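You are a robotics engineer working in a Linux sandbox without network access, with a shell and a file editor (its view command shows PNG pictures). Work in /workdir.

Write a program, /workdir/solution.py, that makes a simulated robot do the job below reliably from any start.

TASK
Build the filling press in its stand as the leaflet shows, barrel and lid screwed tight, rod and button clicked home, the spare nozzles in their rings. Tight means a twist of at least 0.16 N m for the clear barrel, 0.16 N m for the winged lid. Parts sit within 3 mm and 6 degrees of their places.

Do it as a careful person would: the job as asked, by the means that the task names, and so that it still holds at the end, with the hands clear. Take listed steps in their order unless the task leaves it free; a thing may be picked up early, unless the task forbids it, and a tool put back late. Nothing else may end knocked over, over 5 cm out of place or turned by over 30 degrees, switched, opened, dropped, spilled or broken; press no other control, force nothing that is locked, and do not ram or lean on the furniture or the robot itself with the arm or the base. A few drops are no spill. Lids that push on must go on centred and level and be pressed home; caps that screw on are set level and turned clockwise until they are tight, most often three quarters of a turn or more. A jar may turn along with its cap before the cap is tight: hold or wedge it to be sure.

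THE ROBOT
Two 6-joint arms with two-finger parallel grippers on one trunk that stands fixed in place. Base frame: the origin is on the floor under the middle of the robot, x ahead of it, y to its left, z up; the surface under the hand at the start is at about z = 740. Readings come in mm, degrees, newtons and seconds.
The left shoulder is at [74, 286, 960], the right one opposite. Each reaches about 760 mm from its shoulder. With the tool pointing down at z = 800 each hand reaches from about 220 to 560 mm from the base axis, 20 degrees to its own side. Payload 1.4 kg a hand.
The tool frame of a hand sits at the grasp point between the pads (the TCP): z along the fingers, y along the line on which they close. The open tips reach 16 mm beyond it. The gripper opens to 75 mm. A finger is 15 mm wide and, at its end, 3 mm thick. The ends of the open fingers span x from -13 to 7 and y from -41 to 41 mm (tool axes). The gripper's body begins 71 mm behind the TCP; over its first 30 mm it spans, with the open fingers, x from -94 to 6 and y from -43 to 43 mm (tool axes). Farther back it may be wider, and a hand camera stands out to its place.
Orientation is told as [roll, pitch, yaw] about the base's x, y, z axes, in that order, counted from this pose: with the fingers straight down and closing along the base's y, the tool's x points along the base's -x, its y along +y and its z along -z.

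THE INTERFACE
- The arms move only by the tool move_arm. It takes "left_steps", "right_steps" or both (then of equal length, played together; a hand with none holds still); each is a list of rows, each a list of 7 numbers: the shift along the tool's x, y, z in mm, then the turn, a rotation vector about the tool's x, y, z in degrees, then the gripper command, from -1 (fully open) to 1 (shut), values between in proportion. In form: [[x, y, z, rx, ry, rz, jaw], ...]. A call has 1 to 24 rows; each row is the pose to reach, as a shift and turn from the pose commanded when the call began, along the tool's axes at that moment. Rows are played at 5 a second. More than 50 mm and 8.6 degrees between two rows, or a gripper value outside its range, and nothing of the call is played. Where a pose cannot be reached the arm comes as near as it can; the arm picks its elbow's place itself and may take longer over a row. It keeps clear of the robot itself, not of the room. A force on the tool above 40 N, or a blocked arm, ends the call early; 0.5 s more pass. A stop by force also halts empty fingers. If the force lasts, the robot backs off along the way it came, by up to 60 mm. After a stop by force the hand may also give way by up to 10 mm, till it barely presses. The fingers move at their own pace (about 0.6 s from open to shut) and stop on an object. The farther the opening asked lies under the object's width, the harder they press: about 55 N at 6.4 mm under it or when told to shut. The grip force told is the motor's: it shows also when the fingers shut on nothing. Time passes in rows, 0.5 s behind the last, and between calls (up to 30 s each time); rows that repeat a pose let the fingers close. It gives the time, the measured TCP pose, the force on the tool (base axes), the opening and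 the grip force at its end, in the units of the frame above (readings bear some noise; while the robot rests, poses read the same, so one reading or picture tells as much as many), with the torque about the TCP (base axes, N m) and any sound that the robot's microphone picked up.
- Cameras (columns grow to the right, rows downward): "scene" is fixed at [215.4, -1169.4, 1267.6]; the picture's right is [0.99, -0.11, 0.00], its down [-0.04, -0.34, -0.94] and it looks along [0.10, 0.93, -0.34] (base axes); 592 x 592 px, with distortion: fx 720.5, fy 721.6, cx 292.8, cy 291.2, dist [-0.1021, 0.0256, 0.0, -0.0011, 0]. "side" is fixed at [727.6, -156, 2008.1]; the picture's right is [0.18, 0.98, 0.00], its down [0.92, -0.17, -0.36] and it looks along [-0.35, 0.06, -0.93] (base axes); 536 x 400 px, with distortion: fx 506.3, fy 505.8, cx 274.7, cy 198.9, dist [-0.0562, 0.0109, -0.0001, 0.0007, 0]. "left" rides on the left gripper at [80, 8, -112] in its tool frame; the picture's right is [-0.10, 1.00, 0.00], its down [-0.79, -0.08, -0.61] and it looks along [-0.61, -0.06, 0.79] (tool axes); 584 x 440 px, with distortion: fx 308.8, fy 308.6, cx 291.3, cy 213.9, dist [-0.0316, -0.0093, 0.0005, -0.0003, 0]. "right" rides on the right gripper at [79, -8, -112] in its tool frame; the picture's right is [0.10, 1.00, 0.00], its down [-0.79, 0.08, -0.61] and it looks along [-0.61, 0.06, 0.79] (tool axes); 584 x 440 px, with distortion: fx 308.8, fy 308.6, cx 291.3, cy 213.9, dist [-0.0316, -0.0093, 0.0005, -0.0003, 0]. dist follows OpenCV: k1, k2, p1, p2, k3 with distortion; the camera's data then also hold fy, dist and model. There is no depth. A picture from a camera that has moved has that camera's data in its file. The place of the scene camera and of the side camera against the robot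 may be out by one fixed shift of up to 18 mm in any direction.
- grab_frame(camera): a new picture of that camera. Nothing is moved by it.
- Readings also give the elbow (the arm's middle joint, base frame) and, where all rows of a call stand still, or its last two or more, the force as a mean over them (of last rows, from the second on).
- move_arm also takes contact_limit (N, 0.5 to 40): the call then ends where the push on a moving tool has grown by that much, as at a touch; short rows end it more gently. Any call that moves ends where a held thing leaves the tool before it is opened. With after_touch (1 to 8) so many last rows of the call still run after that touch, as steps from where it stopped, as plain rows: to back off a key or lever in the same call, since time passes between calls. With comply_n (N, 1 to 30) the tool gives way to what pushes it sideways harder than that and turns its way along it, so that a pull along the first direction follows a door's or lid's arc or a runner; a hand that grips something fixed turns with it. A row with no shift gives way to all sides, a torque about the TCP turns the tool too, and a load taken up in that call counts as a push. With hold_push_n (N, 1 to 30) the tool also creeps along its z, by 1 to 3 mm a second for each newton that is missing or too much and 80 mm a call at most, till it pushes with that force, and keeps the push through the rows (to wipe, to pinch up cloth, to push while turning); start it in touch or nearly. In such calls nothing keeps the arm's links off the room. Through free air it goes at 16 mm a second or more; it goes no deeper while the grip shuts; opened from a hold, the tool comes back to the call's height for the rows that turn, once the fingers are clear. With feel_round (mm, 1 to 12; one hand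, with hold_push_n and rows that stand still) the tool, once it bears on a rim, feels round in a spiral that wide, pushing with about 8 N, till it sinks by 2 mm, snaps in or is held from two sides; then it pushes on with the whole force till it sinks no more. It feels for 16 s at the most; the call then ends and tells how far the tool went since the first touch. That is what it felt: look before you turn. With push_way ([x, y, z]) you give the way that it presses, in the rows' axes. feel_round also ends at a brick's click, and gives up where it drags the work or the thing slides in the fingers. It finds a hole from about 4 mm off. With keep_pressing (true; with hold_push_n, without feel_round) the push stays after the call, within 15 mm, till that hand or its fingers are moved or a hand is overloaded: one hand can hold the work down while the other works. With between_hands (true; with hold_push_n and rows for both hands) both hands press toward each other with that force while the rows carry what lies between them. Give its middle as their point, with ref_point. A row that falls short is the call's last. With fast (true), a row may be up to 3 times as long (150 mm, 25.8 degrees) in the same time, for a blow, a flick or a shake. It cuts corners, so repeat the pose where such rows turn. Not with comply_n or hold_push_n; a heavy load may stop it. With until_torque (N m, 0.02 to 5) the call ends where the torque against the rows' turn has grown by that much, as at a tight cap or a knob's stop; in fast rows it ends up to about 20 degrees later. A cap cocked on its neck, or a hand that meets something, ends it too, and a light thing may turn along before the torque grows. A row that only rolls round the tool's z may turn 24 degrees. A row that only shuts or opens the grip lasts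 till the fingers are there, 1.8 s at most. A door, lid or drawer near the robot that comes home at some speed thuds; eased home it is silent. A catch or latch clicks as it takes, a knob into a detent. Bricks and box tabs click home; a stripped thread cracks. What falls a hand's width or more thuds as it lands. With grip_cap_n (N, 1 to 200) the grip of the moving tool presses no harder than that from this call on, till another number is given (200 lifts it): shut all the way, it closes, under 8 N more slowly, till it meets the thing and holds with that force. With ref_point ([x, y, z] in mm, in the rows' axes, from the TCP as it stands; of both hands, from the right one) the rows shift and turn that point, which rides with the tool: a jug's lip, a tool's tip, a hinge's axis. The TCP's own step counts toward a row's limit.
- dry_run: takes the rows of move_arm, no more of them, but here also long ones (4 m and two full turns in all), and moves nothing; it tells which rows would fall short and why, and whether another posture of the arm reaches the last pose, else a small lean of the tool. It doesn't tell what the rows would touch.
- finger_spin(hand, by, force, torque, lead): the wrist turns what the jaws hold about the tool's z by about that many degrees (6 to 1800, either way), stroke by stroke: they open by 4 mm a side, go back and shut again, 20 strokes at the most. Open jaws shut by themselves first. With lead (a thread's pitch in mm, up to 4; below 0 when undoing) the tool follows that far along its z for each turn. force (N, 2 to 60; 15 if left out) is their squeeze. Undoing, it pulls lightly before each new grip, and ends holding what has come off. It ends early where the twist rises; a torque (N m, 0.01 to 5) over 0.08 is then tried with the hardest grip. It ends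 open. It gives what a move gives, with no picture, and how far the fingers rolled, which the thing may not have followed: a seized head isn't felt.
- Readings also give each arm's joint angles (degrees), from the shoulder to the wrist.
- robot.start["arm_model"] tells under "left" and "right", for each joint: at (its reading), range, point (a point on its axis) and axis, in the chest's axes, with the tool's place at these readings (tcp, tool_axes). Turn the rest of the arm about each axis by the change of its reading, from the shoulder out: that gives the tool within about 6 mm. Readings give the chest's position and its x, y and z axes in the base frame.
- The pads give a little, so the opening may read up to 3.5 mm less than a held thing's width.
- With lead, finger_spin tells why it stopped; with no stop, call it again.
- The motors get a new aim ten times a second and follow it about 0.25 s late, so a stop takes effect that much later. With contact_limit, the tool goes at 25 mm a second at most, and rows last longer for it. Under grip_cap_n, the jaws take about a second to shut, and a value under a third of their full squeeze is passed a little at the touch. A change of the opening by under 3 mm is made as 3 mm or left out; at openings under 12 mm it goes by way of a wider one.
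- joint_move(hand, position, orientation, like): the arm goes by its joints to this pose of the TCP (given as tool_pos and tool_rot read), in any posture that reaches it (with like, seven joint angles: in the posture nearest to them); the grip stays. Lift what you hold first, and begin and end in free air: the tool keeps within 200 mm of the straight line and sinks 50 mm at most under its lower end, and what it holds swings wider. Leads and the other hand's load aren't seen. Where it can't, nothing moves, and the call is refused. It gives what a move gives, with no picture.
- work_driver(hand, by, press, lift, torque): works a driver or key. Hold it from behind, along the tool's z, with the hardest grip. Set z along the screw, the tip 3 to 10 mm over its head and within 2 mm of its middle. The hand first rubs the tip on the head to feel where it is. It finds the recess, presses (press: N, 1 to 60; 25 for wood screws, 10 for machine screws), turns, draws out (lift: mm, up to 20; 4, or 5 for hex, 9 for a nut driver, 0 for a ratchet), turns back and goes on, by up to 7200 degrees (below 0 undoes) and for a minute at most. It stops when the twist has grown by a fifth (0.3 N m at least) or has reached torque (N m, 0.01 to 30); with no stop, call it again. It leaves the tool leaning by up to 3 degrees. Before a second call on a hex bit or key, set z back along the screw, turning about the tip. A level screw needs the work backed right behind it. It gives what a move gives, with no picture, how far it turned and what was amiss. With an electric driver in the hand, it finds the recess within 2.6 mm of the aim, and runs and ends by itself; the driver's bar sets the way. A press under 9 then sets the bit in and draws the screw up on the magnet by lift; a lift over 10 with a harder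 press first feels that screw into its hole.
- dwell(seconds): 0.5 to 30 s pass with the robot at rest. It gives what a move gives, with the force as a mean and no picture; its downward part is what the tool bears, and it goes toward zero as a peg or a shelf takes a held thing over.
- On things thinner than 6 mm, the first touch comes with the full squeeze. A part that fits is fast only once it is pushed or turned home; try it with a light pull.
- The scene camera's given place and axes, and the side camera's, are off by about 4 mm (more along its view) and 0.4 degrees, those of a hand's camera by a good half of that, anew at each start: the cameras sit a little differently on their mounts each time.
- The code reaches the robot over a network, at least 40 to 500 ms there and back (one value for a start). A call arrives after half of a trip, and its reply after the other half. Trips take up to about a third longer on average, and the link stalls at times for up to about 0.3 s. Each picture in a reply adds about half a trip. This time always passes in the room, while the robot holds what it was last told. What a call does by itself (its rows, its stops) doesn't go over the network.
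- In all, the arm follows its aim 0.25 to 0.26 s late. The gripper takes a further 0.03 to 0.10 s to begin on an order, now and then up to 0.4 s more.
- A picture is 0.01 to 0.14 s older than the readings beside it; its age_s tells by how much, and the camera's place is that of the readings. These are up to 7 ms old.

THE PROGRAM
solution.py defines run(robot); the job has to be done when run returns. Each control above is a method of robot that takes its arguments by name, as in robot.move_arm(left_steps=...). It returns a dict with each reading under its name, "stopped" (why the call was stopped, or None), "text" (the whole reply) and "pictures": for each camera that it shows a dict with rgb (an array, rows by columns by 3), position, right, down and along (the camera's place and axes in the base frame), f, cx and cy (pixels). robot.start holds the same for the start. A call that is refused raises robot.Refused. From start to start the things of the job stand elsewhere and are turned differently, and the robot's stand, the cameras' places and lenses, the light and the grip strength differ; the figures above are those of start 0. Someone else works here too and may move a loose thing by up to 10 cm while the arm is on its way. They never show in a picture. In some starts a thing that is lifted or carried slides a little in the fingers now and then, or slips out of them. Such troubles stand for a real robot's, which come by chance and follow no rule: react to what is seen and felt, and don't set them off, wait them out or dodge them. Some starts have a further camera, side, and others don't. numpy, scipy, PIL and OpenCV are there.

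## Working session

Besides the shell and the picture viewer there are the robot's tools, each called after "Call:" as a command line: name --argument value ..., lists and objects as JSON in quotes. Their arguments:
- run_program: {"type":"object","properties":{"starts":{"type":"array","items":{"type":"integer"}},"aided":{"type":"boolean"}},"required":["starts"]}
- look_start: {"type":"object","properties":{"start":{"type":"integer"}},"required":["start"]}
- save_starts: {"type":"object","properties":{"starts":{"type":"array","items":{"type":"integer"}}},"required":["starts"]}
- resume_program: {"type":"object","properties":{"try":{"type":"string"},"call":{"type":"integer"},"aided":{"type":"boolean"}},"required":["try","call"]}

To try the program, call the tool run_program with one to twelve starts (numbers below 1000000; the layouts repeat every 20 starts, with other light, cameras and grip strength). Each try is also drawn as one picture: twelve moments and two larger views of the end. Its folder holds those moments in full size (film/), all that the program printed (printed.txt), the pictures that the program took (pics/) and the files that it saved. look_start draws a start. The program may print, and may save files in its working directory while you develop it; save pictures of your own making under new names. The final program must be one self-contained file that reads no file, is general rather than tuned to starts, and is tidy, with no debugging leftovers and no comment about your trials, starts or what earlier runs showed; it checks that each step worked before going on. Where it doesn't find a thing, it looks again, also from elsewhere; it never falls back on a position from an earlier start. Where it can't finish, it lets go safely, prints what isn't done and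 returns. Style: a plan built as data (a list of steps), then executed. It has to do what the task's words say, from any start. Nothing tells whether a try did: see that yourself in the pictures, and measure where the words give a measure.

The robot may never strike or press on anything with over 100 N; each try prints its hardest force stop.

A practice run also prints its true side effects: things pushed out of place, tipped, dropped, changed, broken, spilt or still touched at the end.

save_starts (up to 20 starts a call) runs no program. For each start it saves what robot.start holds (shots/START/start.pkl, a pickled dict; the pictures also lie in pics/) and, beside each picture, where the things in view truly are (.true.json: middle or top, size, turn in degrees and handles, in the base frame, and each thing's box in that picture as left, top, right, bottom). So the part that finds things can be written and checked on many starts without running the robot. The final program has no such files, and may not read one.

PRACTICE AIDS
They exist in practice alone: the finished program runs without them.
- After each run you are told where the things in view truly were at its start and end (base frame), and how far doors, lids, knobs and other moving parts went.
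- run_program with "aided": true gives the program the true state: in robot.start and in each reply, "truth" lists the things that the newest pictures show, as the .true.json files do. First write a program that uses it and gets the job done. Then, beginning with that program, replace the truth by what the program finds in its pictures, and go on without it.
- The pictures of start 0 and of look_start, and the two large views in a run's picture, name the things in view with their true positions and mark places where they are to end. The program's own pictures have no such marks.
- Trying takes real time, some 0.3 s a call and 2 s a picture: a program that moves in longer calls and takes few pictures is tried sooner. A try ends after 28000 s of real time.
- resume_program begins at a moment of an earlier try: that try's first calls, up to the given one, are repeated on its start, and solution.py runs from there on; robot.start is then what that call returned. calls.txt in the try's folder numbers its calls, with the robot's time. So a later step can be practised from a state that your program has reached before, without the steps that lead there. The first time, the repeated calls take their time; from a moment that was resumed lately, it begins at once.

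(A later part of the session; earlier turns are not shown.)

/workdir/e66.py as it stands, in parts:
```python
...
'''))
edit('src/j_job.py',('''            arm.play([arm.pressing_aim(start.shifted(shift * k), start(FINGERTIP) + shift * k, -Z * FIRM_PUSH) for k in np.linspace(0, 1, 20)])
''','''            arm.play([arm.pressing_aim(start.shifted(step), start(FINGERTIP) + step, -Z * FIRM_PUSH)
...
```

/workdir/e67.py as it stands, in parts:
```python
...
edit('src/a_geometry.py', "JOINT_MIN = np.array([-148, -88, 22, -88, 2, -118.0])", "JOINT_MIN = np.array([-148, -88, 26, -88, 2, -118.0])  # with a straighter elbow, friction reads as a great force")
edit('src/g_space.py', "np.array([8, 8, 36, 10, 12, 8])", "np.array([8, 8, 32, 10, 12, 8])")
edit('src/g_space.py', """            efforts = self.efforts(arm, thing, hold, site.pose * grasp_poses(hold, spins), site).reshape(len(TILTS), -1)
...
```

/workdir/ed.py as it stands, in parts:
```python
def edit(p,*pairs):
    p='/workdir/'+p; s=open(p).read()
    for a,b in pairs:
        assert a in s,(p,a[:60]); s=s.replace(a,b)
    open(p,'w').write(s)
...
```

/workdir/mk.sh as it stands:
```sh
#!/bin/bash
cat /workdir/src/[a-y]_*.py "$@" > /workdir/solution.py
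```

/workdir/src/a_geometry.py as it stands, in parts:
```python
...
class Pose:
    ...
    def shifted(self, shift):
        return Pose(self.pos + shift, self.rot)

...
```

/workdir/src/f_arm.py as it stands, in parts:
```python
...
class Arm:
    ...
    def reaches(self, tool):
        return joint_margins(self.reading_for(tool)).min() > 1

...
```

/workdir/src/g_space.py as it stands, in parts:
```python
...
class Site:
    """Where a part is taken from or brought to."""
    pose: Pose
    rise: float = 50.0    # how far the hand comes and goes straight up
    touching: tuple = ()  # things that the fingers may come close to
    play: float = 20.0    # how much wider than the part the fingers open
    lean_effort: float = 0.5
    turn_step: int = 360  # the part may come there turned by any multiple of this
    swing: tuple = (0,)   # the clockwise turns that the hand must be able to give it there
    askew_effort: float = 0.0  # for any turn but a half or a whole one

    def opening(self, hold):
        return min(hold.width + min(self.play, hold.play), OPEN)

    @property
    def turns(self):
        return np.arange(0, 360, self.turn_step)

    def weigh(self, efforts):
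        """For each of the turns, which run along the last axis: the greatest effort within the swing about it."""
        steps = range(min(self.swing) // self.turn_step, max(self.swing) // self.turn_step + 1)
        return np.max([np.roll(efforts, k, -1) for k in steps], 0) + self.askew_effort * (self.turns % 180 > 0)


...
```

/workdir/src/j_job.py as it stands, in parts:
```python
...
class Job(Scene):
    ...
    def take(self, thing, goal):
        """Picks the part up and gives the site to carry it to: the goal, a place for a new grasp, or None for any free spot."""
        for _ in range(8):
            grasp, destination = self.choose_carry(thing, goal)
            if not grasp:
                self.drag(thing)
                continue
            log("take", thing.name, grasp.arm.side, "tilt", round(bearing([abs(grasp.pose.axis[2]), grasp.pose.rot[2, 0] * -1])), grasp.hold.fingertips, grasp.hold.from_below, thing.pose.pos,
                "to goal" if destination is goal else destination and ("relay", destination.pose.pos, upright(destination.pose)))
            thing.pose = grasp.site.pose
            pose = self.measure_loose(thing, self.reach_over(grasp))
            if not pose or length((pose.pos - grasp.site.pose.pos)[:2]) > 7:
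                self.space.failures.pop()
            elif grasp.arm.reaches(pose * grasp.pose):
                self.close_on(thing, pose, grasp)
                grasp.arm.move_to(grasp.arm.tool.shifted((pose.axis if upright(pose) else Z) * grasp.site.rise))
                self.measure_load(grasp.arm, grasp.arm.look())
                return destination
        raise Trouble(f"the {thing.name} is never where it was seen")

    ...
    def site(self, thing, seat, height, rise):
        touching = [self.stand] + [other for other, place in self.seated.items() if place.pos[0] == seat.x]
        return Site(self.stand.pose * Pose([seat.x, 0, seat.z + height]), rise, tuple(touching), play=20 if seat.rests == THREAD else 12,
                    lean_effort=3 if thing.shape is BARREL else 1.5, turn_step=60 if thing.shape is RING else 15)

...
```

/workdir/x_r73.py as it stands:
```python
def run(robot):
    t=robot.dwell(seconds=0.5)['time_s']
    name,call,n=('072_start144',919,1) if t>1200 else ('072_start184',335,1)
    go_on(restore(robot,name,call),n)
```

```bash
cd /workdir && cat > e68.py <<'E'
from ed import *
edit('src/g_space.py', ("""    @property
    def opening(self):
        return self.site.opening(self.hold)
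""", """    @property
    def opening(self):
        return self.site.opening(self.hold)

    def within_reach(self, part):
        return all(self.arm.reaches((part * self.pose).shifted(Z * up)) for up in (0, self.rise))
"""))
edit('src/j_job.py', ("elif grasp.arm.reaches(pose * grasp.pose):", "elif grasp.within_reach(pose):"))
E
python3 e68.py; grep -n "within_reach" src/*.py; ./mk.sh x_job.py x_resume.py x_r73.py; cat src/i_scene.py
```

```text
src/g_space.py:184:    def within_reach(self, part):
src/j_job.py:126:            elif grasp.within_reach(pose):
src/j_job.py:345:            elif grasp.within_reach(pose):
# ---------------------------------------------------------------- looking at the table

# Poses of the left hand for looking over the table (x, y, z, heading, tilt, roll); the right hand's are their mirror images.
SURVEY = [(310, 240, 990, 0, 0, 0), (400, 240, 980, -10, 12, 0), (470, 210, 960, -10, 30, 20), (400, 290, 950, -45, 30, 0),
          (280, 320, 980, -85, 0, 0), (280, 120, 980, -100, 10, 0), (320, 50, 970, 0, 8, 0), (420, 40, 960, -10, 20, -30),
          (470, 20, 960, -5, 40, 25), (370, 60, 1000, 25, 28, 0), (280, 140, 970, 60, 5, 0), (360, 200, 1080, -15, 45, -35)]
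TABLE_MIDDLE = np.array([400, 35, TABLE])
GOOD_MATCH, FAINT_MATCH = 0.55, 0.38  # a faint match counts only where other views bear it out
FEWEST_POINTS = 150                   # a match on fewer edge points than this may be chance
# How the press stands, in the stand's frame, when one side of its ring has climbed onto the pocket's rim.
LEANS = [Pose().turned_about(np.array([POCKET_X, 0, POCKET_FLOOR]), rotation(axis * 8.5)).shifted(Z * 4 + np.cross(Z, axis) * 2)
         for axis in (turn_z(angle)[:, 0] for angle in range(0, 360, 15))]


class Scene:
    """The arms, and what their cameras have shown of the things on the table."""

    def __init__(self, robot):
        self.robot, self.things, self.calibration = robot, kit(), Calibration(robot.start)
        self.arms = {side: Arm(robot, side, self.calibration) for side in SIDES}
        self.space = Space(self.things, self.arms)
        self.stand, self.overview, self.brightness = self.things["stand"], [], 0.0
        self.seated, self.brought = {}, {}  # in the stand's frame: the parts that are in their holes, and that were let go there
        self.lean = None                    # and how the press is moved if it leans

    def park(self, arm):
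        if not arm.parked:
            arm.play(route(arm, PARKED[arm.side], self.space.obstacles(arm)), pace=45)

    def make_way(self, arm):
        for other in self.arms.values():
            if other is not arm:
                self.park(other)

    def travel(self, arm, tool):
        self.make_way(arm)
        arm.play(route(arm, arm.reading_for(tool), self.space.obstacles(arm)))

    def look_at_close(self, arm, tool):
        """A picture from the pose in which fine work is to begin."""
        self.travel(arm, tool)
        arm.take_aim()
        return arm.look()

    def look_from(self, places):
        """A picture from each pair of side and tool pose that is in reach and clear of the things."""
        views = []
        for side, tool in places:
            arm = self.arms[side]
            tools = [tool.shifted(Z * up) for up in (0, 30, 60)]
            gaps = clearance(stack(tools), hand_balls(OPEN, arm.load), self.space.obstacles(arm))
            tool = next((tool for tool, gap in zip(tools, gaps) if gap > 30 and arm.reaches(tool)), None)
            if tool:
                arm.opening = arm.opening if arm.load else OPEN
                with contextlib.suppress(NoWay):
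                    self.travel(arm, tool)
                    views.append(arm.look())
        return views

    def survey(self):
        """Photographs the table, works out where the arms truly are and finds all the things."""
        for arm in self.arms.values():
            arm.aim = PARKED[arm.side]
            arm.take_aim()
        views = self.overview = self.look_from([
            (side, Pose([x, TABLE_MIDDLE[1] + s * y, z], tool_axes(s * heading, tilt) @ turn_z(s * roll)))
            for side, s in SIDES.items() for x, y, z, heading, tilt, roll in SURVEY])
        log("survey", len(views), survey=views)
        points = self.calibration.adjust_to_pictures(views)
        points = views[0].camera.inverse(points)
        self.brightness = table_brightness(TABLE_MIDDLE, 120, views)
        marks, things = {}, list(self.things.values())
        for group, lifts in ((things[:4], range(-6, 3)), (things[4:], (-1, 0, 1))):
            marks.update(self.find_landmarks(group, views, lifts))
            self.calibration.adjust_to_landmarks()
            self.calibration.update(views)
            for thing, mark in marks.items():
                thing.pose = mark.pose
            self.space.leaflets = leaning_sheets(views[0].camera(points))
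        for thing in things:
            if not thing.pose:
                self.locate(thing, TABLE_MIDDLE)
        self.space.note_table()
        for view in views:
            view.forget_picture()

    def find_landmarks(self, things, views, lifts):
        edge_map, marks = EdgeMap(views), {}
        for thing in things:
            seen = self.find(thing, views, edge_map, lifts, 0.65)
            if seen and thing.shape is not ROD:
                marks[thing] = self.calibration.add_landmark(thing.shape, thing.pose, seen, best_views(seen.pos, views))
        return marks

    def blockers(self, thing, pose):
        """The things that may hide parts of this one; what has been fitted is looked at through the barrel."""
        own = (thing, *self.seated) if thing is self.stand else (thing,)
        others = [t for t in self.things.values() if t.pose and t not in own and not (t.shape.clear and thing in self.brought)]
        return [(t.shape, t.pose) for t in others if length(t.pose.pos - pose.pos) < 260]

    def outer_shape(self, thing, without=None):
        """The stand is seen together with the parts that are in it."""
        if thing is not self.stand:
            return thing.shape
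        return Group([(STAND, Pose())] + [(t.shape, self.place(t)) for t in self.seated if t.pose and t is not without])

    def place(self, thing):
        """Where a seated part is in the stand's frame."""
        seat = self.seated[thing]
        return self.lean * seat if self.lean and seat.pos[0] == POCKET_X else seat

    def on_free_table(self, thing, poses):
        """Those of the poses at which no other thing is known to be."""
        others = [t for t in self.things.values() if t.pose and t is not thing and t not in self.seated]
        taken = self.space.leaflets + [hull for t in others for hull in self.space.room(t)]
        return [pose for pose in poses if all(hull.distance(pose(thing.shape.centre) * [1, 1, 0] + Z * TABLE) > 3 for hull in taken)]

    def poses_by_edges(self, thing, edge_map, lifts):
        count = 4 if thing.shape.radius > 80 else 25
        poses = [pose for lean in thing.leans for pose in edge_map.candidates(thing.shape, rest_poses(thing, lean), count, lifts)]
        return self.on_free_table(thing, poses)

    def poses_by_colour(self, thing, views):
        spots = self.on_free_table(thing, [Pose(spot - thing.shape.centre) for spot in coloured_spots(thing.colour, views)])
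        return [best_rest_pose(thing, lean, spot(thing.shape.centre), views) for spot in spots[:3] for lean in thing.leans]

    def perches(self, thing):
        """Poses off the table in which the thing may be: the rod in the block, and any part about its seat."""
        feet, block = [], self.things["block"].pose
        if thing.shape is ROD and block:
            feet += [block * Pose(ROD_HOLE * [end, 1, 1]) for end in (1, -1)]
        if thing in self.brought:
            feet += [self.stand.pose * self.brought[thing].shifted(Z * up) for up in (0, 6, 12)]
        leans = [np.eye(3)] + [rotation(turn_z(a)[:, 0] * 6) for a in range(0, 360, 45)]
        return [foot * Pose(Z * 14, lean) * Pose(-Z * 14) for foot in feet for lean in leans]

    def agreement(self, thing, pose, views, lean_leeway):
        """How well the views show the thing at about this pose, and the pose that fits them best."""
        shape, near, blockers = self.outer_shape(thing), best_views(pose(thing.shape.centre), views, 8), self.blockers(thing, pose)
        over_floor = not thing.colour and table_brightness(pose(shape.centre), 35, near) < 0.33 * self.brightness
        if len(near) < 2 or over_floor or not has_colour(thing, pose, near, blockers):
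            return 0.0, pose
        leeway = (4, 4, 3, lean_leeway, lean_leeway, 4)
        fit = fit_shape(shape, pose, near, leeway, blockers=blockers)
        if thing.colour and fit.match < 0.7:  # it may have caught on the wrong edges
            shifts = np.concatenate([grid(9, 1.5) + Z * up for up in range(-4, 5, 2)])
            scores = sum(shift_scores(shape, fit.pose, view, shifts, blockers, most=60) for view in near)
            again = fit_shape(shape, fit.pose.shifted(shifts[scores.argmax()]), near, leeway, blockers=blockers)
            fit = again if again.match > fit.match else fit
        if fit.match < 0.4:
            return fit.match, fit.pose
        singles = [fit_shape(shape, fit.pose, [view], (1, 1, 1, 0.2, 0.2, 1), blockers=blockers, reach=3) for view in near]
        return sum(f.match * f.count for f in singles) / max(sum(f.count for f in singles), FEWEST_POINTS), fit.pose

    def rate(self, thing, pose, views, lifts=None):
        """How likely the thing is to rest at about this pose, the pose that it seems to have, and the one that it then has.

        Without lifts, the layers of the edge map at which the table may seem to be, the pose is not on the table.
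        """
        match, seen = self.agreement(thing, pose, views, 0.3 if lifts else 3)
        middle, pose = seen(thing.shape.centre), settled(thing, seen) if lifts else seen
        if lifts and match and thing.shape is ROD:  # lying, it mirrors the table, so that its outline is faint
            match = match - 0.15 if upright(seen) else 0.2 + match / 4 + 0.6 * lone_streak(seen, views)
        if lifts:
            lift = middle[2] - pose(thing.shape.centre)[2]
            match -= 0.04 * max(min(lifts) * EdgeMap.LAYER - lift - 2, lift - max(lifts) * EdgeMap.LAYER - 2, 0)
            match -= 0.04 * (abs(angle_between(seen.axis, Z) - thing.leans[0]) > 5)
        if self.space.known_table:
            match -= max(self.space.known_table.distance(middle * [1, 1, 0] + Z * 600), 0) / 1500
        return match + 0.08 * thing.shape.clear, seen, pose

    def find(self, thing, views, edge_map, lifts, least):
        """Notes where the thing rests, if the views show it well enough, and gives the pose that it seems to have in them."""
        trials = [(least, None, None)] + [self.rate(thing, pose, views) for pose in self.perches(thing)]
        trials += [self.rate(thing, pose, views, lifts) for pose in self.poses_by_edges(thing, edge_map, lifts)]
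        n_ = len(trials) #DEV
        if thing.colour and thing.shape.radius < 80 and all(match < 0.8 for match, _, _ in trials):
            trials += [self.rate(thing, pose, views, lifts) for pose in self.poses_by_colour(thing, views)]
        _, seen, pose = max(trials, key=lambda trial: trial[0])
        if seen:
            thing.note_found(pose)
        log("  find", thing.name, *[np.sort([t[0] for t in part])[::-1][:3] for part in (trials[1:n_], trials[n_:]) if part], seen and (thing.pose(thing.shape.centre), round(angle_between(seen.axis, Z))), SPY.tr(thing.name), seen and 'lift %.0f' % (seen(thing.shape.centre) - thing.pose(thing.shape.centre))[2])
        return seen

    def locate(self, thing, point):
        """Looks for a thing that is not where it was: first round that point, then over the whole table."""
        for chosen, least in ((best_views(point * [1, 1, 0] + Z * TABLE, self.overview, 6), 0.68), (self.overview, 0.52)):
            views = self.look_from([(v.side, self.calibration.tool(v.side, v.q)) for v in self.overview if v in chosen])
            log("  locate", thing.name, len(views), survey=views)
            if self.find(thing, views, EdgeMap(views), (-1, 0, 1), least):
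                self.space.note_table()
                return
        raise Trouble(f"the {thing.name} is nowhere to be seen")

    # ------------------------------------------------------------ measuring from close by

    def measure(self, thing, view, least, without=None, turn=6):
        """The pose of a thing at rest as this view shows it, or None if it isn't about where it was."""
        shape, middle = self.outer_shape(thing, without), thing.pose(thing.shape.centre)
        blockers = self.blockers(thing, thing.pose) + ([(without.shape, without.pose)] if without else [])

        def search(pose, leeway, most_turn):
            step = 200 / thing.shape.radius if thing.period or abs(pose.axis[2]) < 0.9 else 360
            turns = np.arange(-(most_turn // step), most_turn // step + 1) * step
            poses = [pose.turned_about(middle, turn_z(angle)) for angle in turns]
            return search_shape(shape, poses, view, (*leeway, 0.2, 0.2, 3), blockers=blockers)

        fit = search(thing.pose, (3, 3, 1.8), turn)
        first = fit #DEV
        if fit.match < 0.7:
            wider = search(search(thing.pose, (6, 6, 4), turn + 12).pose, (3, 3, 1.8), 0)
            fit = wider if wider.match > fit.match + 0.04 else fit
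        log("  measure", thing.name, round(fit.match, 2), fit.count, thing.pose.step_to(fit.pose), round(first.match, 2), view=view, items=[(shape, fit.pose)])
        if fit.match < least or fit.count < 40:
            return None
        thing.pose = thing.pose.moved(thing.pose.step_to(fit.pose) * [1, 1, 0, 0, 0, 1])
        return fit.pose

    def shows_stand(self, view):
        return len(shown_edges(STAND, self.stand.pose, view)) > 250

    def glance_at_stand(self, view):
        """A view of the stand from the nearest pose that shows it well; the hand then goes back to where it was."""
        arm, trial = self.arms[view.side], copy.copy(view)
        aim, tool, obstacles = arm.aim, arm.tool, self.space.obstacles(arm)
        ahead = np.cross(tool.rot[:, 1], Z)
        for dip, back in sorted(itertools.product((0, 10, 20, 30), (0, 40, 80, 120, 160)), key=lambda pair: pair[0] + pair[1] / 4):
            pose = tool.moved(np.r_[Z * 15 - ahead * back, tool.rot[:, 1] * dip])
            trial.move_to(pose * self.calibration.mount(arm.side))
            if (arm.reaches(pose) and len(shown_edges(STAND, self.stand.pose, trial)) > 400
                    and clearance(stack([pose]), hand_balls(arm.width, arm.load), obstacles)[0] > 12):
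                self.travel(arm, pose)
                view = arm.look()
                arm.play(route(arm, aim, obstacles))
                log("  glance", dip, back)
                break
        return view

    def press_moved(self, view, moves, without=None):
        """How the press is moved in the stand's frame, if the view shows it better after one of these moves than in its pocket."""
        press = Group([(t.shape, seat) for t, seat in self.seated.items() if seat.pos[0] == POCKET_X and t is not without])
        rest = Group([(STAND, Pose())] + [(t.shape, seat) for t, seat in self.seated.items() if seat.pos[0] != POCKET_X])
        blockers = self.blockers(self.stand, self.stand.pose)
        stand = search_shape(rest, [self.stand.pose], view, (3, 3, 1.8, 0.2, 0.2, 3), blockers=blockers).pose
        stayed, moved = (search_shape(press, [stand * move for move in choice], view, (1, 1, 1, 0.7, 0.7, 0.5), blockers=[(STAND, stand)])
                         for choice in ([Pose()], moves))
        log("  moved?", round(stayed.match, 2), stayed.count, round(moved.match, 2), moved.count, view=view, items=[(press, moved.pose)]) if moved.match > stayed.match - 0.03 else None
        return stand.inverse * moved.pose if moved.match > max(0.55, stayed.match + 0.05) else None

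    def measure_stand(self, view, without=None, may_lean=False):
        """The stand's pose as this view shows it. Where that shows too little, a second view tells how far off it is."""
        whole = view if self.shows_stand(view) else self.glance_at_stand(view)
        self.lean = self.press_moved(whole, LEANS, without) if self.things["barrel"] in self.seated else None
        if self.lean and not may_lean:
            raise Trouble("the press leans in its pocket")
        pose = self.measure(self.stand, whole, FAINT_MATCH if self.stand.confirmed else 0.5, without, turn=0)
        self.stand.confirmed = False
        if not pose:
            self.locate(self.stand, self.stand.pose.pos)
        for thing, seat in self.seated.items():
            thing.pose = thing.pose and self.stand.pose * seat
        if not pose:
            raise Trouble("the stand was not seen where it had been")
        if whole is view:
            return pose
        shape = self.outer_shape(self.stand, without)
        sight = turn_onto(Z, pose([POCKET_X, 0, 120]) - view.camera.pos)
        fit = search_shape(shape, [pose], view, (1.2, 1.2, 0.1, 0.01, 0.01, 0.01), sight, self.blockers(self.stand, pose))
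        log("  refined", round(fit.match, 2), fit.count, pose.step_to(fit.pose)[:3], view=view, items=[(shape, fit.pose)])
        return fit.pose if fit.match > 0.65 and fit.count > 80 else pose

    def measure_load(self, arm, view):
        """Finds the part between the fingers, where it may have slid or turned."""
        load, tool = arm.load, arm.tool
        if not arm.holding:
            raise Trouble(f"the {load.thing.name} is not in the fingers as it should be")
        if load.hold.loose:
            return
        shape, gripped, leeway = load.thing.shape, tool * load.gripped, (1.5, 1, 1.5, 0.5, 2, 1)
        fit = first = search_shape(shape, [gripped], view, leeway, tool.rot)
        slid = search_shape(shape, [gripped.shifted(-Z * far) for far in range(0, 16, 3)], view, (0.6, *leeway[1:]), tool.rot)
        log("   slid?", round(slid.match, 2), round(first.match, 2), gripped.step_to(slid.pose)) if length(slid.pose.pos - first.pose.pos) > 2 else None
        if slid.match > fit.match + 0.05:
            fit = slid
        if fit.match < 0.68:
            turned = [gripped.turned_about(tool(GRIP_POINT), rotation(tool.rot[:, 1] * turn)) for turn in range(-30, 31, 3)]
            wider = search_shape(shape, turned, view, (5, 1, 5, 1, 3, 1.5), tool.rot)
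            log("   wider", round(wider.match, 2), round(fit.match, 2), load.pose.step_to(tool.inverse * wider.pose))
            fit = wider if wider.match > max(fit.match + 0.12, 0.6) else fit
        log("  in hand", round(fit.match, 2), fit.count, load.gripped.step_to(tool.inverse * fit.pose), view=view, items=[(shape, fit.pose)])
        if fit.match > 0.4:
            load.pose = tool.inverse * fit.pose
            load.gripped = load.gripped if fit is first else load.pose
```

Call:
resume_program --try "072_start144" --call 919 --aided true

```text
start 144: the program ran to its end; ended at 1531 s after 58 calls; force stops 0; side effects: none; picture: runs/075_start144/film.png
truly, at the start (base frame, mm): press stand middle [667.0, 38.0, 765.0], turned -95.0 degrees; nozzle ring middle [768.0, -90.0, 747.0], turned 1.0 degrees; pink nozzle middle [521.0, 156.0, 759.0], turned -27.0 degrees; yellow nozzle middle [387.0, 374.0, 759.0], turned 121.0 degrees; green nozzle middle [401.0, -45.0, 759.0], turned -145.0 degrees; piston middle [583.0, 167.0, 751.0], turned -17.0 degrees; clear barrel middle [552.0, -180.0, 760.0], turned 178.0 degrees; plunger rod middle [406.0, 92.0, 798.0], turned -103.0 degrees; winged lid middle [545.0, 68.0, 751.0], turned 1.0 degrees; thumb button middle [429.0, -120.0, 752.0], turned -150.0 degrees; drying block middle [421.0, 156.0, 756.0], turned -103.0 degrees; green felt pen middle [497.0, 464.0, 758.0], turned -90.0 degrees; crank handle middle [397.0, 510.0, 756.0], turned -90.0 degrees; pen rest middle [497.0, 459.0, 749.0], turned -90.0 degrees
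truly, at the end (base frame, mm): press stand middle [662.0, 39.0, 765.0], turned -100.0 degrees; nozzle ring middle [669.0, 79.0, 791.0], turned 78.0 degrees; pink nozzle middle [653.0, -21.0, 779.0], turned -68.0 degrees; yellow nozzle middle [669.0, 78.0, 782.0], turned 31.0 degrees; green nozzle middle [660.0, 21.0, 779.0], turned -122.0 degrees; piston middle [669.0, 79.0, 812.0], turned -8.0 degrees; clear barrel middle [669.0, 79.0, 837.0], turned 142.0 degrees; plunger rod middle [669.0, 79.0, 867.0], turned -77.0 degrees; winged lid middle [669.0, 79.0, 888.0], turned -105.0 degrees; thumb button middle [429.0, -120.0, 752.0], turned -150.0 degrees; crank handle middle [397.0, 510.0, 756.0], turned -90.0 degrees; rubber chuck middle [397.0, 575.0, 750.0], turned -90.0 degrees; green felt pen middle [497.0, 464.0, 758.0], turned -90.0 degrees; pen rest middle [497.0, 459.0, 749.0], turned -90.0 degrees; small wheel middle [477.0, 575.0, 754.0], turned -90.0 degrees; drive wheel middle [452.0, 670.0, 753.0], turned -90.0 degrees
done 976
```

```bash
cd /workdir && sed 's/  */ /g' runs/075_start144/log.txt | cut -c1-260
```

```text
919 ===== screw_tight lid
920 turned 0 left 3 [] ([667.0, 38.0, 765.0], [740.0, 790.0], -95.0, 0) ([669.0, 77.0, 888.0], [876.0, 901.0], -82.0, 1)
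923 stroke left 60 3.5
927 measure lid 0.82 289 [ 2.27 -3.25 -1.63 -0.15 0.29 1.25] 0.82
933 grip [ 0.22 -0.02 1.53] [0.85 0.06 2.41] 47.8
938 turned 15 left -11 [0.4 0.31 0.36 0.3 ] ([667.0, 38.0, 765.0], [740.0, 790.0], -95.0, 0) ([671.0, 78.0, 888.0], [876.0, 900.0], -96.0, 0)
947 glance 0 120
947 measure stand 0.8 417 [ 0.76 0.41 -0.56 -0.21 0.26 -0.59] 0.8
947 refined 0.37 303 [2.32 0.04 1.65]
947 follows 0.5902635996576464 ([667.0, 38.0, 765.0], [740.0, 790.0], -95.0, 0)
947 stroke right 70 3.5
953 measure lid 0.86 302 [ 0.84 0.87 -0.37 0.04 0.28 -2.73] 0.86
956 grip [-0.3 -0.05 0.26] [0.48 0.2 1.59] 47.8
958 >> stopped in row 3 (right hand): the arm was blocked; the commanded pose is now the measured one
960 >> stopped in row 3 (right hand): the arm was blocked; the commanded pose is now the measured one
962 >> stopped in row 3 (right hand): the arm was blocked; the commanded pose is now the measured one
964 >> stopped in row 3 (right hand): the arm was blocked; the commanded pose is now the measured one
966 turned 12 left -26 [0.58 0.57 0.56 0.52 0.65] ([662.0, 39.0, 765.0], [740.0, 790.0], -99.0, 0) ([669.0, 79.0, 888.0], [876.0, 900.0], -106.0, 0)
975 glance 10 160
975 measure stand 0.87 545 [-2.64 1.06 -1.9 0.11 0.14 -3.7 ] 0.87
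975 refined 0.35 254 [-1.56 1.22 -1.16]
975 check lid 0.92 221 [-1.65 1.65 2.13 0.1 -0.07 -0.51]
975 truth ([669.0, 79.0, 888.0], [876.0, 899.0], -105.0, 0)
```

```bash
cd /workdir && ./mk.sh x_job.py && cp -r src bak/src_076
```

```text
(no output)
```

Call:
run_program --starts '[204,224,244,135,155,105]' --aided true

```text
start 204: the program ran to its end; ended at 1685 s after 1013 calls; force stops 0; side effects: none; picture: runs/076_start204/film.png
truly, at the start (base frame, mm): press stand middle [667.0, 38.0, 765.0], turned -95.0 degrees; nozzle ring middle [768.0, -90.0, 747.0], turned 1.0 degrees; pink nozzle middle [521.0, 156.0, 759.0], turned -27.0 degrees; yellow nozzle middle [387.0, 374.0, 759.0], turned 121.0 degrees; green nozzle middle [401.0, -45.0, 759.0], turned -145.0 degrees; piston middle [583.0, 167.0, 751.0], turned -17.0 degrees; clear barrel middle [552.0, -180.0, 760.0], turned 178.0 degrees; plunger rod middle [406.0, 92.0, 798.0], turned -103.0 degrees; winged lid middle [545.0, 68.0, 751.0], turned 1.0 degrees; thumb button middle [429.0, -120.0, 752.0], turned -150.0 degrees; crank handle middle [397.0, 510.0, 756.0], turned -90.0 degrees; rubber chuck middle [397.0, 575.0, 750.0], turned -90.0 degrees; green felt pen middle [497.0, 464.0, 758.0], turned -90.0 degrees; pen rest middle [497.0, 459.0, 749.0], turned -90.0 degrees; small wheel middle [477.0, 575.0, 754.0], turned -90.0 degrees; drying block middle [421.0, 156.0, 756.0], turned -103.0 degrees
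truly, at the end (base frame, mm): press stand middle [665.0, 39.0, 765.0], turned -96.0 degrees; nozzle ring middle [670.0, 79.0, 791.0], turned 81.0 degrees; pink nozzle middle [659.0, -21.0, 779.0], turned -48.0 degrees; yellow nozzle middle [669.0, 79.0, 782.0], turned 38.0 degrees; green nozzle middle [663.0, 20.0, 779.0], turned -126.0 degrees; piston middle [669.0, 79.0, 812.0], turned -3.0 degrees; clear barrel middle [670.0, 79.0, 837.0], turned 130.0 degrees; plunger rod middle [669.0, 79.0, 867.0], turned -88.0 degrees; winged lid middle [670.0, 79.0, 888.0], turned -92.0 degrees; thumb button middle [669.0, 79.0, 924.0], turned -125.0 degrees; crank handle middle [397.0, 510.0, 756.0], turned -90.0 degrees; rubber chuck middle [397.0, 575.0, 750.0], turned -90.0 degrees; green felt pen middle [497.0, 464.0, 758.0], turned -90.0 degrees; pen rest middle [497.0, 459.0, 749.0], turned -90.0 degrees; small wheel middle [477.0, 575.0, 754.0], turned -90.0 degrees; drive wheel middle [452.0, 670.0, 753.0], turned -90.0 degrees
barrel: the fingers did not get round the barrel
The filling press is built.
calls 1013 real 1262 cpu 173 MB 454

start 224: the program ran to its end; ended at 1648 s after 1035 calls; force stops 0; side effects: none; picture: runs/076_start224/film.png
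truly, at the start (base frame, mm): press stand middle [667.0, 38.0, 765.0], turned -95.0 degrees; nozzle ring middle [768.0, -90.0, 747.0], turned 1.0 degrees; pink nozzle middle [521.0, 156.0, 759.0], turned -27.0 degrees; yellow nozzle middle [387.0, 374.0, 759.0], turned 121.0 degrees; green nozzle middle [401.0, -45.0, 759.0], turned -145.0 degrees; piston middle [583.0, 167.0, 751.0], turned -17.0 degrees; clear barrel middle [552.0, -180.0, 760.0], turned 178.0 degrees; plunger rod middle [406.0, 92.0, 798.0], turned -103.0 degrees; winged lid middle [545.0, 68.0, 751.0], turned 1.0 degrees; thumb button middle [429.0, -120.0, 752.0], turned -150.0 degrees; drying block middle [421.0, 156.0, 756.0], turned -103.0 degrees; green felt pen middle [497.0, 464.0, 758.0], turned -90.0 degrees; crank handle middle [397.0, 510.0, 756.0], turned -90.0 degrees; pen rest middle [497.0, 459.0, 749.0], turned -90.0 degrees
truly, at the end (base frame, mm): press stand middle [667.0, 38.0, 765.0], turned -94.0 degrees; nozzle ring middle [670.0, 78.0, 791.0], turned 83.0 degrees; pink nozzle middle [662.0, -23.0, 779.0], turned -64.0 degrees; yellow nozzle middle [669.0, 79.0, 782.0], turned 66.0 degrees; green nozzle middle [665.0, 19.0, 779.0], turned -119.0 degrees; piston middle [669.0, 79.0, 812.0], turned 14.0 degrees; clear barrel middle [670.0, 78.0, 837.0], turned 150.0 degrees; plunger rod middle [669.0, 79.0, 867.0], turned -100.0 degrees; winged lid middle [670.0, 78.0, 888.0], turned -97.0 degrees; thumb button middle [669.0, 79.0, 924.0], turned -123.0 degrees; crank handle middle [397.0, 510.0, 756.0], turned -90.0 degrees; rubber chuck middle [397.0, 575.0, 750.0], turned -90.0 degrees; green felt pen middle [497.0, 464.0, 758.0], turned -90.0 degrees; pen rest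 middle [497.0, 459.0, 749.0], turned -90.0 degrees; small wheel middle [477.0, 575.0, 754.0], turned -90.0 degrees; drive wheel middle [452.0, 670.0, 753.0], turned -90.0 degrees
The filling press is built.
calls 1035 real 1286 cpu 160 MB 455

start 244: the program ran to its end; ended at 1634 s after 986 calls; force stops 0; side effects: none; picture: runs/076_start244/film.png
truly, at the start (base frame, mm): press stand middle [667.0, 38.0, 765.0], turned -95.0 degrees; nozzle ring middle [768.0, -90.0, 747.0], turned 1.0 degrees; pink nozzle middle [521.0, 156.0, 759.0], turned -27.0 degrees; yellow nozzle middle [387.0, 374.0, 759.0], turned 121.0 degrees; green nozzle middle [401.0, -45.0, 759.0], turned -145.0 degrees; piston middle [583.0, 167.0, 751.0], turned -17.0 degrees; clear barrel middle [552.0, -180.0, 760.0], turned 178.0 degrees; plunger rod middle [406.0, 92.0, 798.0], turned -103.0 degrees; winged lid middle [545.0, 68.0, 751.0], turned 1.0 degrees; thumb button middle [429.0, -120.0, 752.0], turned -150.0 degrees; drying block middle [421.0, 156.0, 756.0], turned -103.0 degrees; green felt pen middle [497.0, 464.0, 758.0], turned -90.0 degrees; crank handle middle [397.0, 510.0, 756.0], turned -90.0 degrees; pen rest middle [497.0, 459.0, 749.0], turned -90.0 degrees
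truly, at the end (base frame, mm): press stand middle [661.0, 38.0, 765.0], turned -101.0 degrees; nozzle ring middle [669.0, 77.0, 791.0], turned 79.0 degrees; pink nozzle middle [651.0, -22.0, 779.0], turned -67.0 degrees; yellow nozzle middle [668.0, 78.0, 782.0], turned 31.0 degrees; green nozzle middle [658.0, 20.0, 779.0], turned -124.0 degrees; piston middle [668.0, 78.0, 812.0], turned 9.0 degrees; clear barrel middle [669.0, 77.0, 837.0], turned 125.0 degrees; plunger rod middle [668.0, 78.0, 867.0], turned -103.0 degrees; winged lid middle [669.0, 77.0, 888.0], turned -105.0 degrees; thumb button middle [668.0, 78.0, 924.0], turned -129.0 degrees; crank handle middle [397.0, 510.0, 756.0], turned -90.0 degrees; rubber chuck middle [397.0, 575.0, 750.0], turned -90.0 degrees; green felt pen middle [497.0, 464.0, 758.0], turned -90.0 degrees; pen rest middle [497.0, 459.0, 749.0], turned -90.0 degrees; small wheel middle [477.0, 575.0, 754.0], turned -90.0 degrees; drive wheel middle [452.0, 670.0, 753.0], turned -90.0 degrees
The filling press is built.
calls 986 real 1279 cpu 169 MB 456

start 135: the program ran to its end; ended at 2252 s after 1434 calls; force stops 0; side effects: none; picture: runs/076_start135/film.png
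truly, at the start (base frame, mm): press stand middle [575.0, -33.0, 765.0], turned -94.0 degrees; nozzle ring middle [496.0, 125.0, 747.0], turned 52.0 degrees; pink nozzle middle [485.0, -50.0, 759.0], turned 117.0 degrees; yellow nozzle middle [486.0, 232.0, 759.0], turned 22.0 degrees; green nozzle middle [432.0, -94.0, 759.0], turned 22.0 degrees; piston middle [357.0, -110.0, 751.0], turned 56.0 degrees; clear barrel middle [609.0, -234.0, 760.0], turned -49.0 degrees; plunger rod middle [322.0, -29.0, 798.0], turned -83.0 degrees; winged lid middle [389.0, -245.0, 751.0], turned -76.0 degrees; thumb button middle [439.0, 7.0, 752.0], turned 168.0 degrees; crank handle middle [297.0, 410.0, 756.0], turned -90.0 degrees; rubber chuck middle [297.0, 475.0, 750.0], turned -90.0 degrees; green felt pen middle [397.0, 364.0, 758.0], turned -90.0 degrees; small wheel middle [377.0, 475.0, 754.0], turned -90.0 degrees; pen rest middle [397.0, 359.0, 749.0], turned -90.0 degrees; drive wheel middle [352.0, 570.0, 753.0], turned -90.0 degrees
truly, at the end (base frame, mm): press stand middle [573.0, -32.0, 765.0], turned -96.0 degrees; nozzle ring middle [576.0, 8.0, 791.0], turned 23.0 degrees; pink nozzle middle [566.0, -92.0, 779.0], turned 143.0 degrees; yellow nozzle middle [576.0, 7.0, 782.0], turned -46.0 degrees; green nozzle middle [571.0, -51.0, 779.0], turned 9.0 degrees; piston middle [576.0, 8.0, 812.0], turned -2.0 degrees; clear barrel middle [576.0, 8.0, 837.0], turned 123.0 degrees; plunger rod middle [576.0, 8.0, 867.0], turned -70.0 degrees; winged lid middle [576.0, 8.0, 888.0], turned -93.0 degrees; thumb button middle [576.0, 8.0, 924.0], turned -151.0 degrees; crank handle middle [297.0, 410.0, 756.0], turned -90.0 degrees; rubber chuck middle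 [297.0, 475.0, 750.0], turned -90.0 degrees; small wheel middle [377.0, 475.0, 754.0], turned -90.0 degrees; drive wheel middle [352.0, 570.0, 753.0], turned -90.0 degrees; green felt pen middle [397.0, 364.0, 758.0], turned -90.0 degrees; pen rest middle [397.0, 359.0, 749.0], turned -90.0 degrees
ring: the fingers missed the ring
button: the button does not go into its hole
The filling press is built.
calls 1434 real 1737 cpu 195 MB 457

start 155: the program ran to its end; ended at 1995 s after 1210 calls; force stops 0; side effects: none; picture: runs/076_start155/film.png
truly, at the start (base frame, mm): press stand middle [575.0, -33.0, 765.0], turned -94.0 degrees; nozzle ring middle [496.0, 125.0, 747.0], turned 52.0 degrees; pink nozzle middle [485.0, -50.0, 759.0], turned 117.0 degrees; yellow nozzle middle [486.0, 232.0, 759.0], turned 22.0 degrees; green nozzle middle [432.0, -94.0, 759.0], turned 22.0 degrees; piston middle [357.0, -110.0, 751.0], turned 56.0 degrees; clear barrel middle [609.0, -234.0, 760.0], turned -49.0 degrees; plunger rod middle [322.0, -29.0, 798.0], turned -83.0 degrees; winged lid middle [389.0, -245.0, 751.0], turned -76.0 degrees; thumb button middle [439.0, 7.0, 752.0], turned 168.0 degrees; drying block middle [314.0, 36.0, 756.0], turned -83.0 degrees; green felt pen middle [397.0, 364.0, 758.0], turned -90.0 degrees; pen rest middle [397.0, 359.0, 749.0], turned -90.0 degrees; crank handle middle [297.0, 410.0, 756.0], turned -90.0 degrees; thumb nut middle [472.0, 370.0, 747.0], turned -90.0 degrees; purple pen holder middle [540.0, 365.0, 782.0], turned -90.0 degrees
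truly, at the end (base frame, mm): press stand middle [574.0, -33.0, 765.0], turned -95.0 degrees; nozzle ring middle [577.0, 7.0, 791.0], turned 22.0 degrees; pink nozzle middle [569.0, -93.0, 779.0], turned 141.0 degrees; yellow nozzle middle [577.0, 6.0, 782.0], turned -48.0 degrees; green nozzle middle [572.0, -52.0, 779.0], turned 15.0 degrees; piston middle [577.0, 7.0, 812.0], turned 22.0 degrees; clear barrel middle [577.0, 7.0, 837.0], turned 112.0 degrees; plunger rod middle [577.0, 7.0, 867.0], turned -69.0 degrees; winged lid middle [577.0, 7.0, 888.0], turned -94.0 degrees; thumb button middle [577.0, 7.0, 924.0], turned 149.0 degrees; crank handle middle [297.0, 410.0, 756.0], turned -90.0 degrees; rubber chuck middle [297.0, 475.0, 750.0], turned -90.0 degrees; small wheel middle [377.0, 475.0, 754.0], turned -90.0 degrees; drive wheel middle [352.0, 570.0, 753.0], turned -90.0 degrees; green felt pen middle [397.0, 364.0, 758.0], turned -90.0 degrees; pen rest middle [397.0, 359.0, 749.0], turned -90.0 degrees
The filling press is built.
calls 1210 real 1458 cpu 184 MB 457

start 105: the program ran to its end; ended at 1383 s after 761 calls; force stops 0; side effects: none; picture: runs/076_start105/film.png
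truly, at the start (base frame, mm): press stand middle [577.0, -15.0, 765.0], turned -90.0 degrees; nozzle ring middle [472.0, 74.0, 747.0], turned 149.0 degrees; pink nozzle middle [608.0, 182.0, 759.0], turned 43.0 degrees; yellow nozzle middle [517.0, 266.0, 759.0], turned 42.0 degrees; green nozzle middle [313.0, 134.0, 759.0], turned 20.0 degrees; piston middle [502.0, -185.0, 751.0], turned 2.0 degrees; clear barrel middle [363.0, 4.0, 760.0], turned -10.0 degrees; plunger rod middle [393.0, 89.0, 798.0], turned -82.0 degrees; winged lid middle [385.0, -105.0, 751.0], turned -174.0 degrees; thumb button middle [673.0, -97.0, 752.0], turned -4.0 degrees; drying block middle [383.0, 154.0, 756.0], turned -82.0 degrees; green felt pen middle [447.0, 414.0, 758.0], turned -90.0 degrees; pen rest middle [447.0, 409.0, 749.0], turned -90.0 degrees; crank handle middle [347.0, 460.0, 756.0], turned -90.0 degrees; thumb nut middle [522.0, 420.0, 747.0], turned -90.0 degrees; purple pen holder middle [590.0, 415.0, 782.0], turned -90.0 degrees
truly, at the end (base frame, mm): press stand middle [577.0, -15.0, 765.0], turned -90.0 degrees; nozzle ring middle [577.0, 25.0, 791.0], turned 147.0 degrees; pink nozzle middle [576.0, -76.0, 779.0], turned -30.0 degrees; yellow nozzle middle [578.0, 25.0, 782.0], turned -45.0 degrees; green nozzle middle [577.0, -34.0, 779.0], turned -23.0 degrees; piston middle [578.0, 25.0, 812.0], turned 8.0 degrees; clear barrel middle [577.0, 25.0, 837.0], turned -151.0 degrees; plunger rod middle [578.0, 25.0, 867.0], turned -76.0 degrees; winged lid middle [577.0, 25.0, 888.0], turned 89.0 degrees; thumb button middle [578.0, 25.0, 924.0], turned -5.0 degrees; crank handle middle [347.0, 460.0, 756.0], turned -90.0 degrees; rubber chuck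 middle [347.0, 525.0, 750.0], turned -90.0 degrees; green felt pen middle [447.0, 414.0, 758.0], turned -90.0 degrees; small wheel middle [427.0, 525.0, 754.0], turned -90.0 degrees; pen rest middle [447.0, 409.0, 749.0], turned -90.0 degrees; drive wheel middle [402.0, 620.0, 753.0], turned -90.0 degrees
The filling press is built.
calls 761 real 1050 cpu 132 MB 455
```

```bash
cd /workdir; for s in 204 224 244; do echo == $s; grep -E "stroke|turned|=====|TROUBLE|follows|off|>>" runs/076_start$s/log.txt | sed 's/  */ /g' | sed -E 's/\(\[[^)]*\], \[[^]]*\], (-?[0-9.]+), ([0-9]+)\)/(\1,\2)/g' | awk '/screw_tight lid/{f=1} f || /TROUBLE|>>|off/' | cut -c1-200; done
```

```text
== 204
515 off 0 [ 1.58 -1.1 5.57 -0.25 -0.4 0.08] [0.32 0.07 0.32] [-0.08 -0.38 0.57 -0.65 0.12 0.08]
515 TROUBLE the fingers did not get round the barrel
749 >> heard: snap
758 ===== screw_tight lid
821 turned 40 left 680 [0.31] (-95.0,0) (-90.0,1)
824 stroke left 60 3.5
835 turned 90 left 595 [0.27 0.28] (-95.0,0) (-125.0,0)
838 stroke left 60 3.5
847 turned 65 left 531 [0.31 0.38] (-95.0,0) (145.0,0)
850 stroke left 60 16.5
862 turned 90 left 441 [0.34 0.26] (-95.0,0) (82.0,0)
865 stroke left 60 3.5
877 turned 95 left 351 [0.09 0.27 0.17] (-95.0,0) (-3.0,0)
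880 stroke left 60 16.5
891 turned 90 left 261 [0.15 0.39] (-95.0,0) (-97.0,0)
894 stroke left 60 3.5
907 turned 95 left 171 [0.27 0.24 0.29] (-95.0,0) (179.0,0)
910 stroke left 60 16.5
919 turned 90 left 82 [0.16 0.23] (-95.0,0) (85.0,0)
922 stroke left 60 3.5
947 turned 85 left 1 [0.19 0.24 0.2 0.24 0.19 0.39 0.12 0.3 0.22 0.28 0.37 0.53 0.4 0.45 0.54 0.59] (-95.0,0) (-82.0,0)
950 stroke left 60 3.5
965 turned 14 left -11 [0.39 0.45 0.68 0.89] (-96.0,0) (-93.0,0)
977 ===== click_home button
1003 >> heard: snap
== 224
784 >> heard: snap
793 ===== screw_tight lid
832 turned 25 left 695 [0.29] (-94.0,0) (-98.0,1)
835 stroke left 70 3.5
839 stroke left 70 3.5
851 turned 105 left 583 [0.25 0.3 0.35] (-94.0,0) (-120.0,0)
854 stroke left 52 3.5
862 turned 40 left 543 [0.24] (-94.0,0) (133.0,0)
865 stroke left 60 16.5
877 turned 85 left 459 [0.26 0.39] (-94.0,0) (94.0,0)
880 stroke left 60 3.5
892 turned 90 left 366 [0.28 0.3 ] (-94.0,0) (9.0,0)
895 stroke left 60 16.5
908 turned 95 left 274 [0.1 0.26 0.33] (-94.0,0) (-79.0,0)
911 stroke left 60 3.5
923 turned 90 left 183 [0.18 0.27] (-94.0,0) (-174.0,0)
926 stroke left 60 16.5
938 turned 90 left 93 [0.3 0.25] (-94.0,0) (97.0,0)
941 stroke left 60 3.5
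964 turned 90 left 3 [0.17 0.18 0.2 0.22 0.17 0.33 0.16 0.14 0.21 0.26 0.31 0.31 0.41 0.44 0.36] (-94.0,0) (-81.0,1)
967 stroke left 60 3.5
985 turned 18 left -14 [0.39 0.49 0.59 0.58 0.43 0.56 0.71] (-94.0,0) (-97.0,0)
994 ===== click_home button
1025 >> heard: snap
== 244
678 >> heard: snap
687 ===== screw_tight lid
723 turned 25 left 695 [0.34] (-95.0,0) (-101.0,1)
726 stroke left 70 3.5
738 turned 105 left 583 [0.25 0.34 0.22] (-95.0,0) (-123.0,0)
741 stroke left 70 16.5
752 turned 95 left 483 [0.17 0.37 0.38] (-95.0,0) (130.0,0)
755 stroke left 60 3.5
768 turned 95 left 395 [0.18 0.22 0.45] (-95.0,0) (41.0,0)
771 stroke left 60 16.5
780 turned 90 left 305 [0.13 0.33] (-95.0,0) (-53.0,0)
783 stroke left 60 3.5
787 stroke left 60 3.5
800 turned 80 left 233 [0.22 0.24] (-95.0,0) (-136.0,0)
803 stroke left 60 3.5
813 turned 60 left 173 [0.18 0.17] (-95.0,0) (144.0,0)
816 stroke left 60 16.5
827 turned 90 left 83 [0.33 0.19] (-95.0,0) (85.0,0)
830 stroke left 60 3.5
859 turned 95 left -9 [0.18 0.24 0.2 0.23 0.33 0.3 0.2 0.21 0.19 0.25 0.2 0.22 0.36 0.44 0.45 0.41 0.42 0.52] (-95.0,0) (-95.0,0)
862 stroke right 70 3.5
874 >> stopped in row 7 (right hand): the arm was blocked; the commanded pose is now the measured one
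876 >> stopped in row 3 (right hand): the arm was blocked; the commanded pose is now the measured one
878 >> stopped in row 3 (right hand): the arm was blocked; the commanded pose is now the measured one
880 turned 9 left -24 [0.61 0.72 0.6 ] (-101.0,0) (-109.0,2)
889 ===== click_home button
976 >> heard: snap
```

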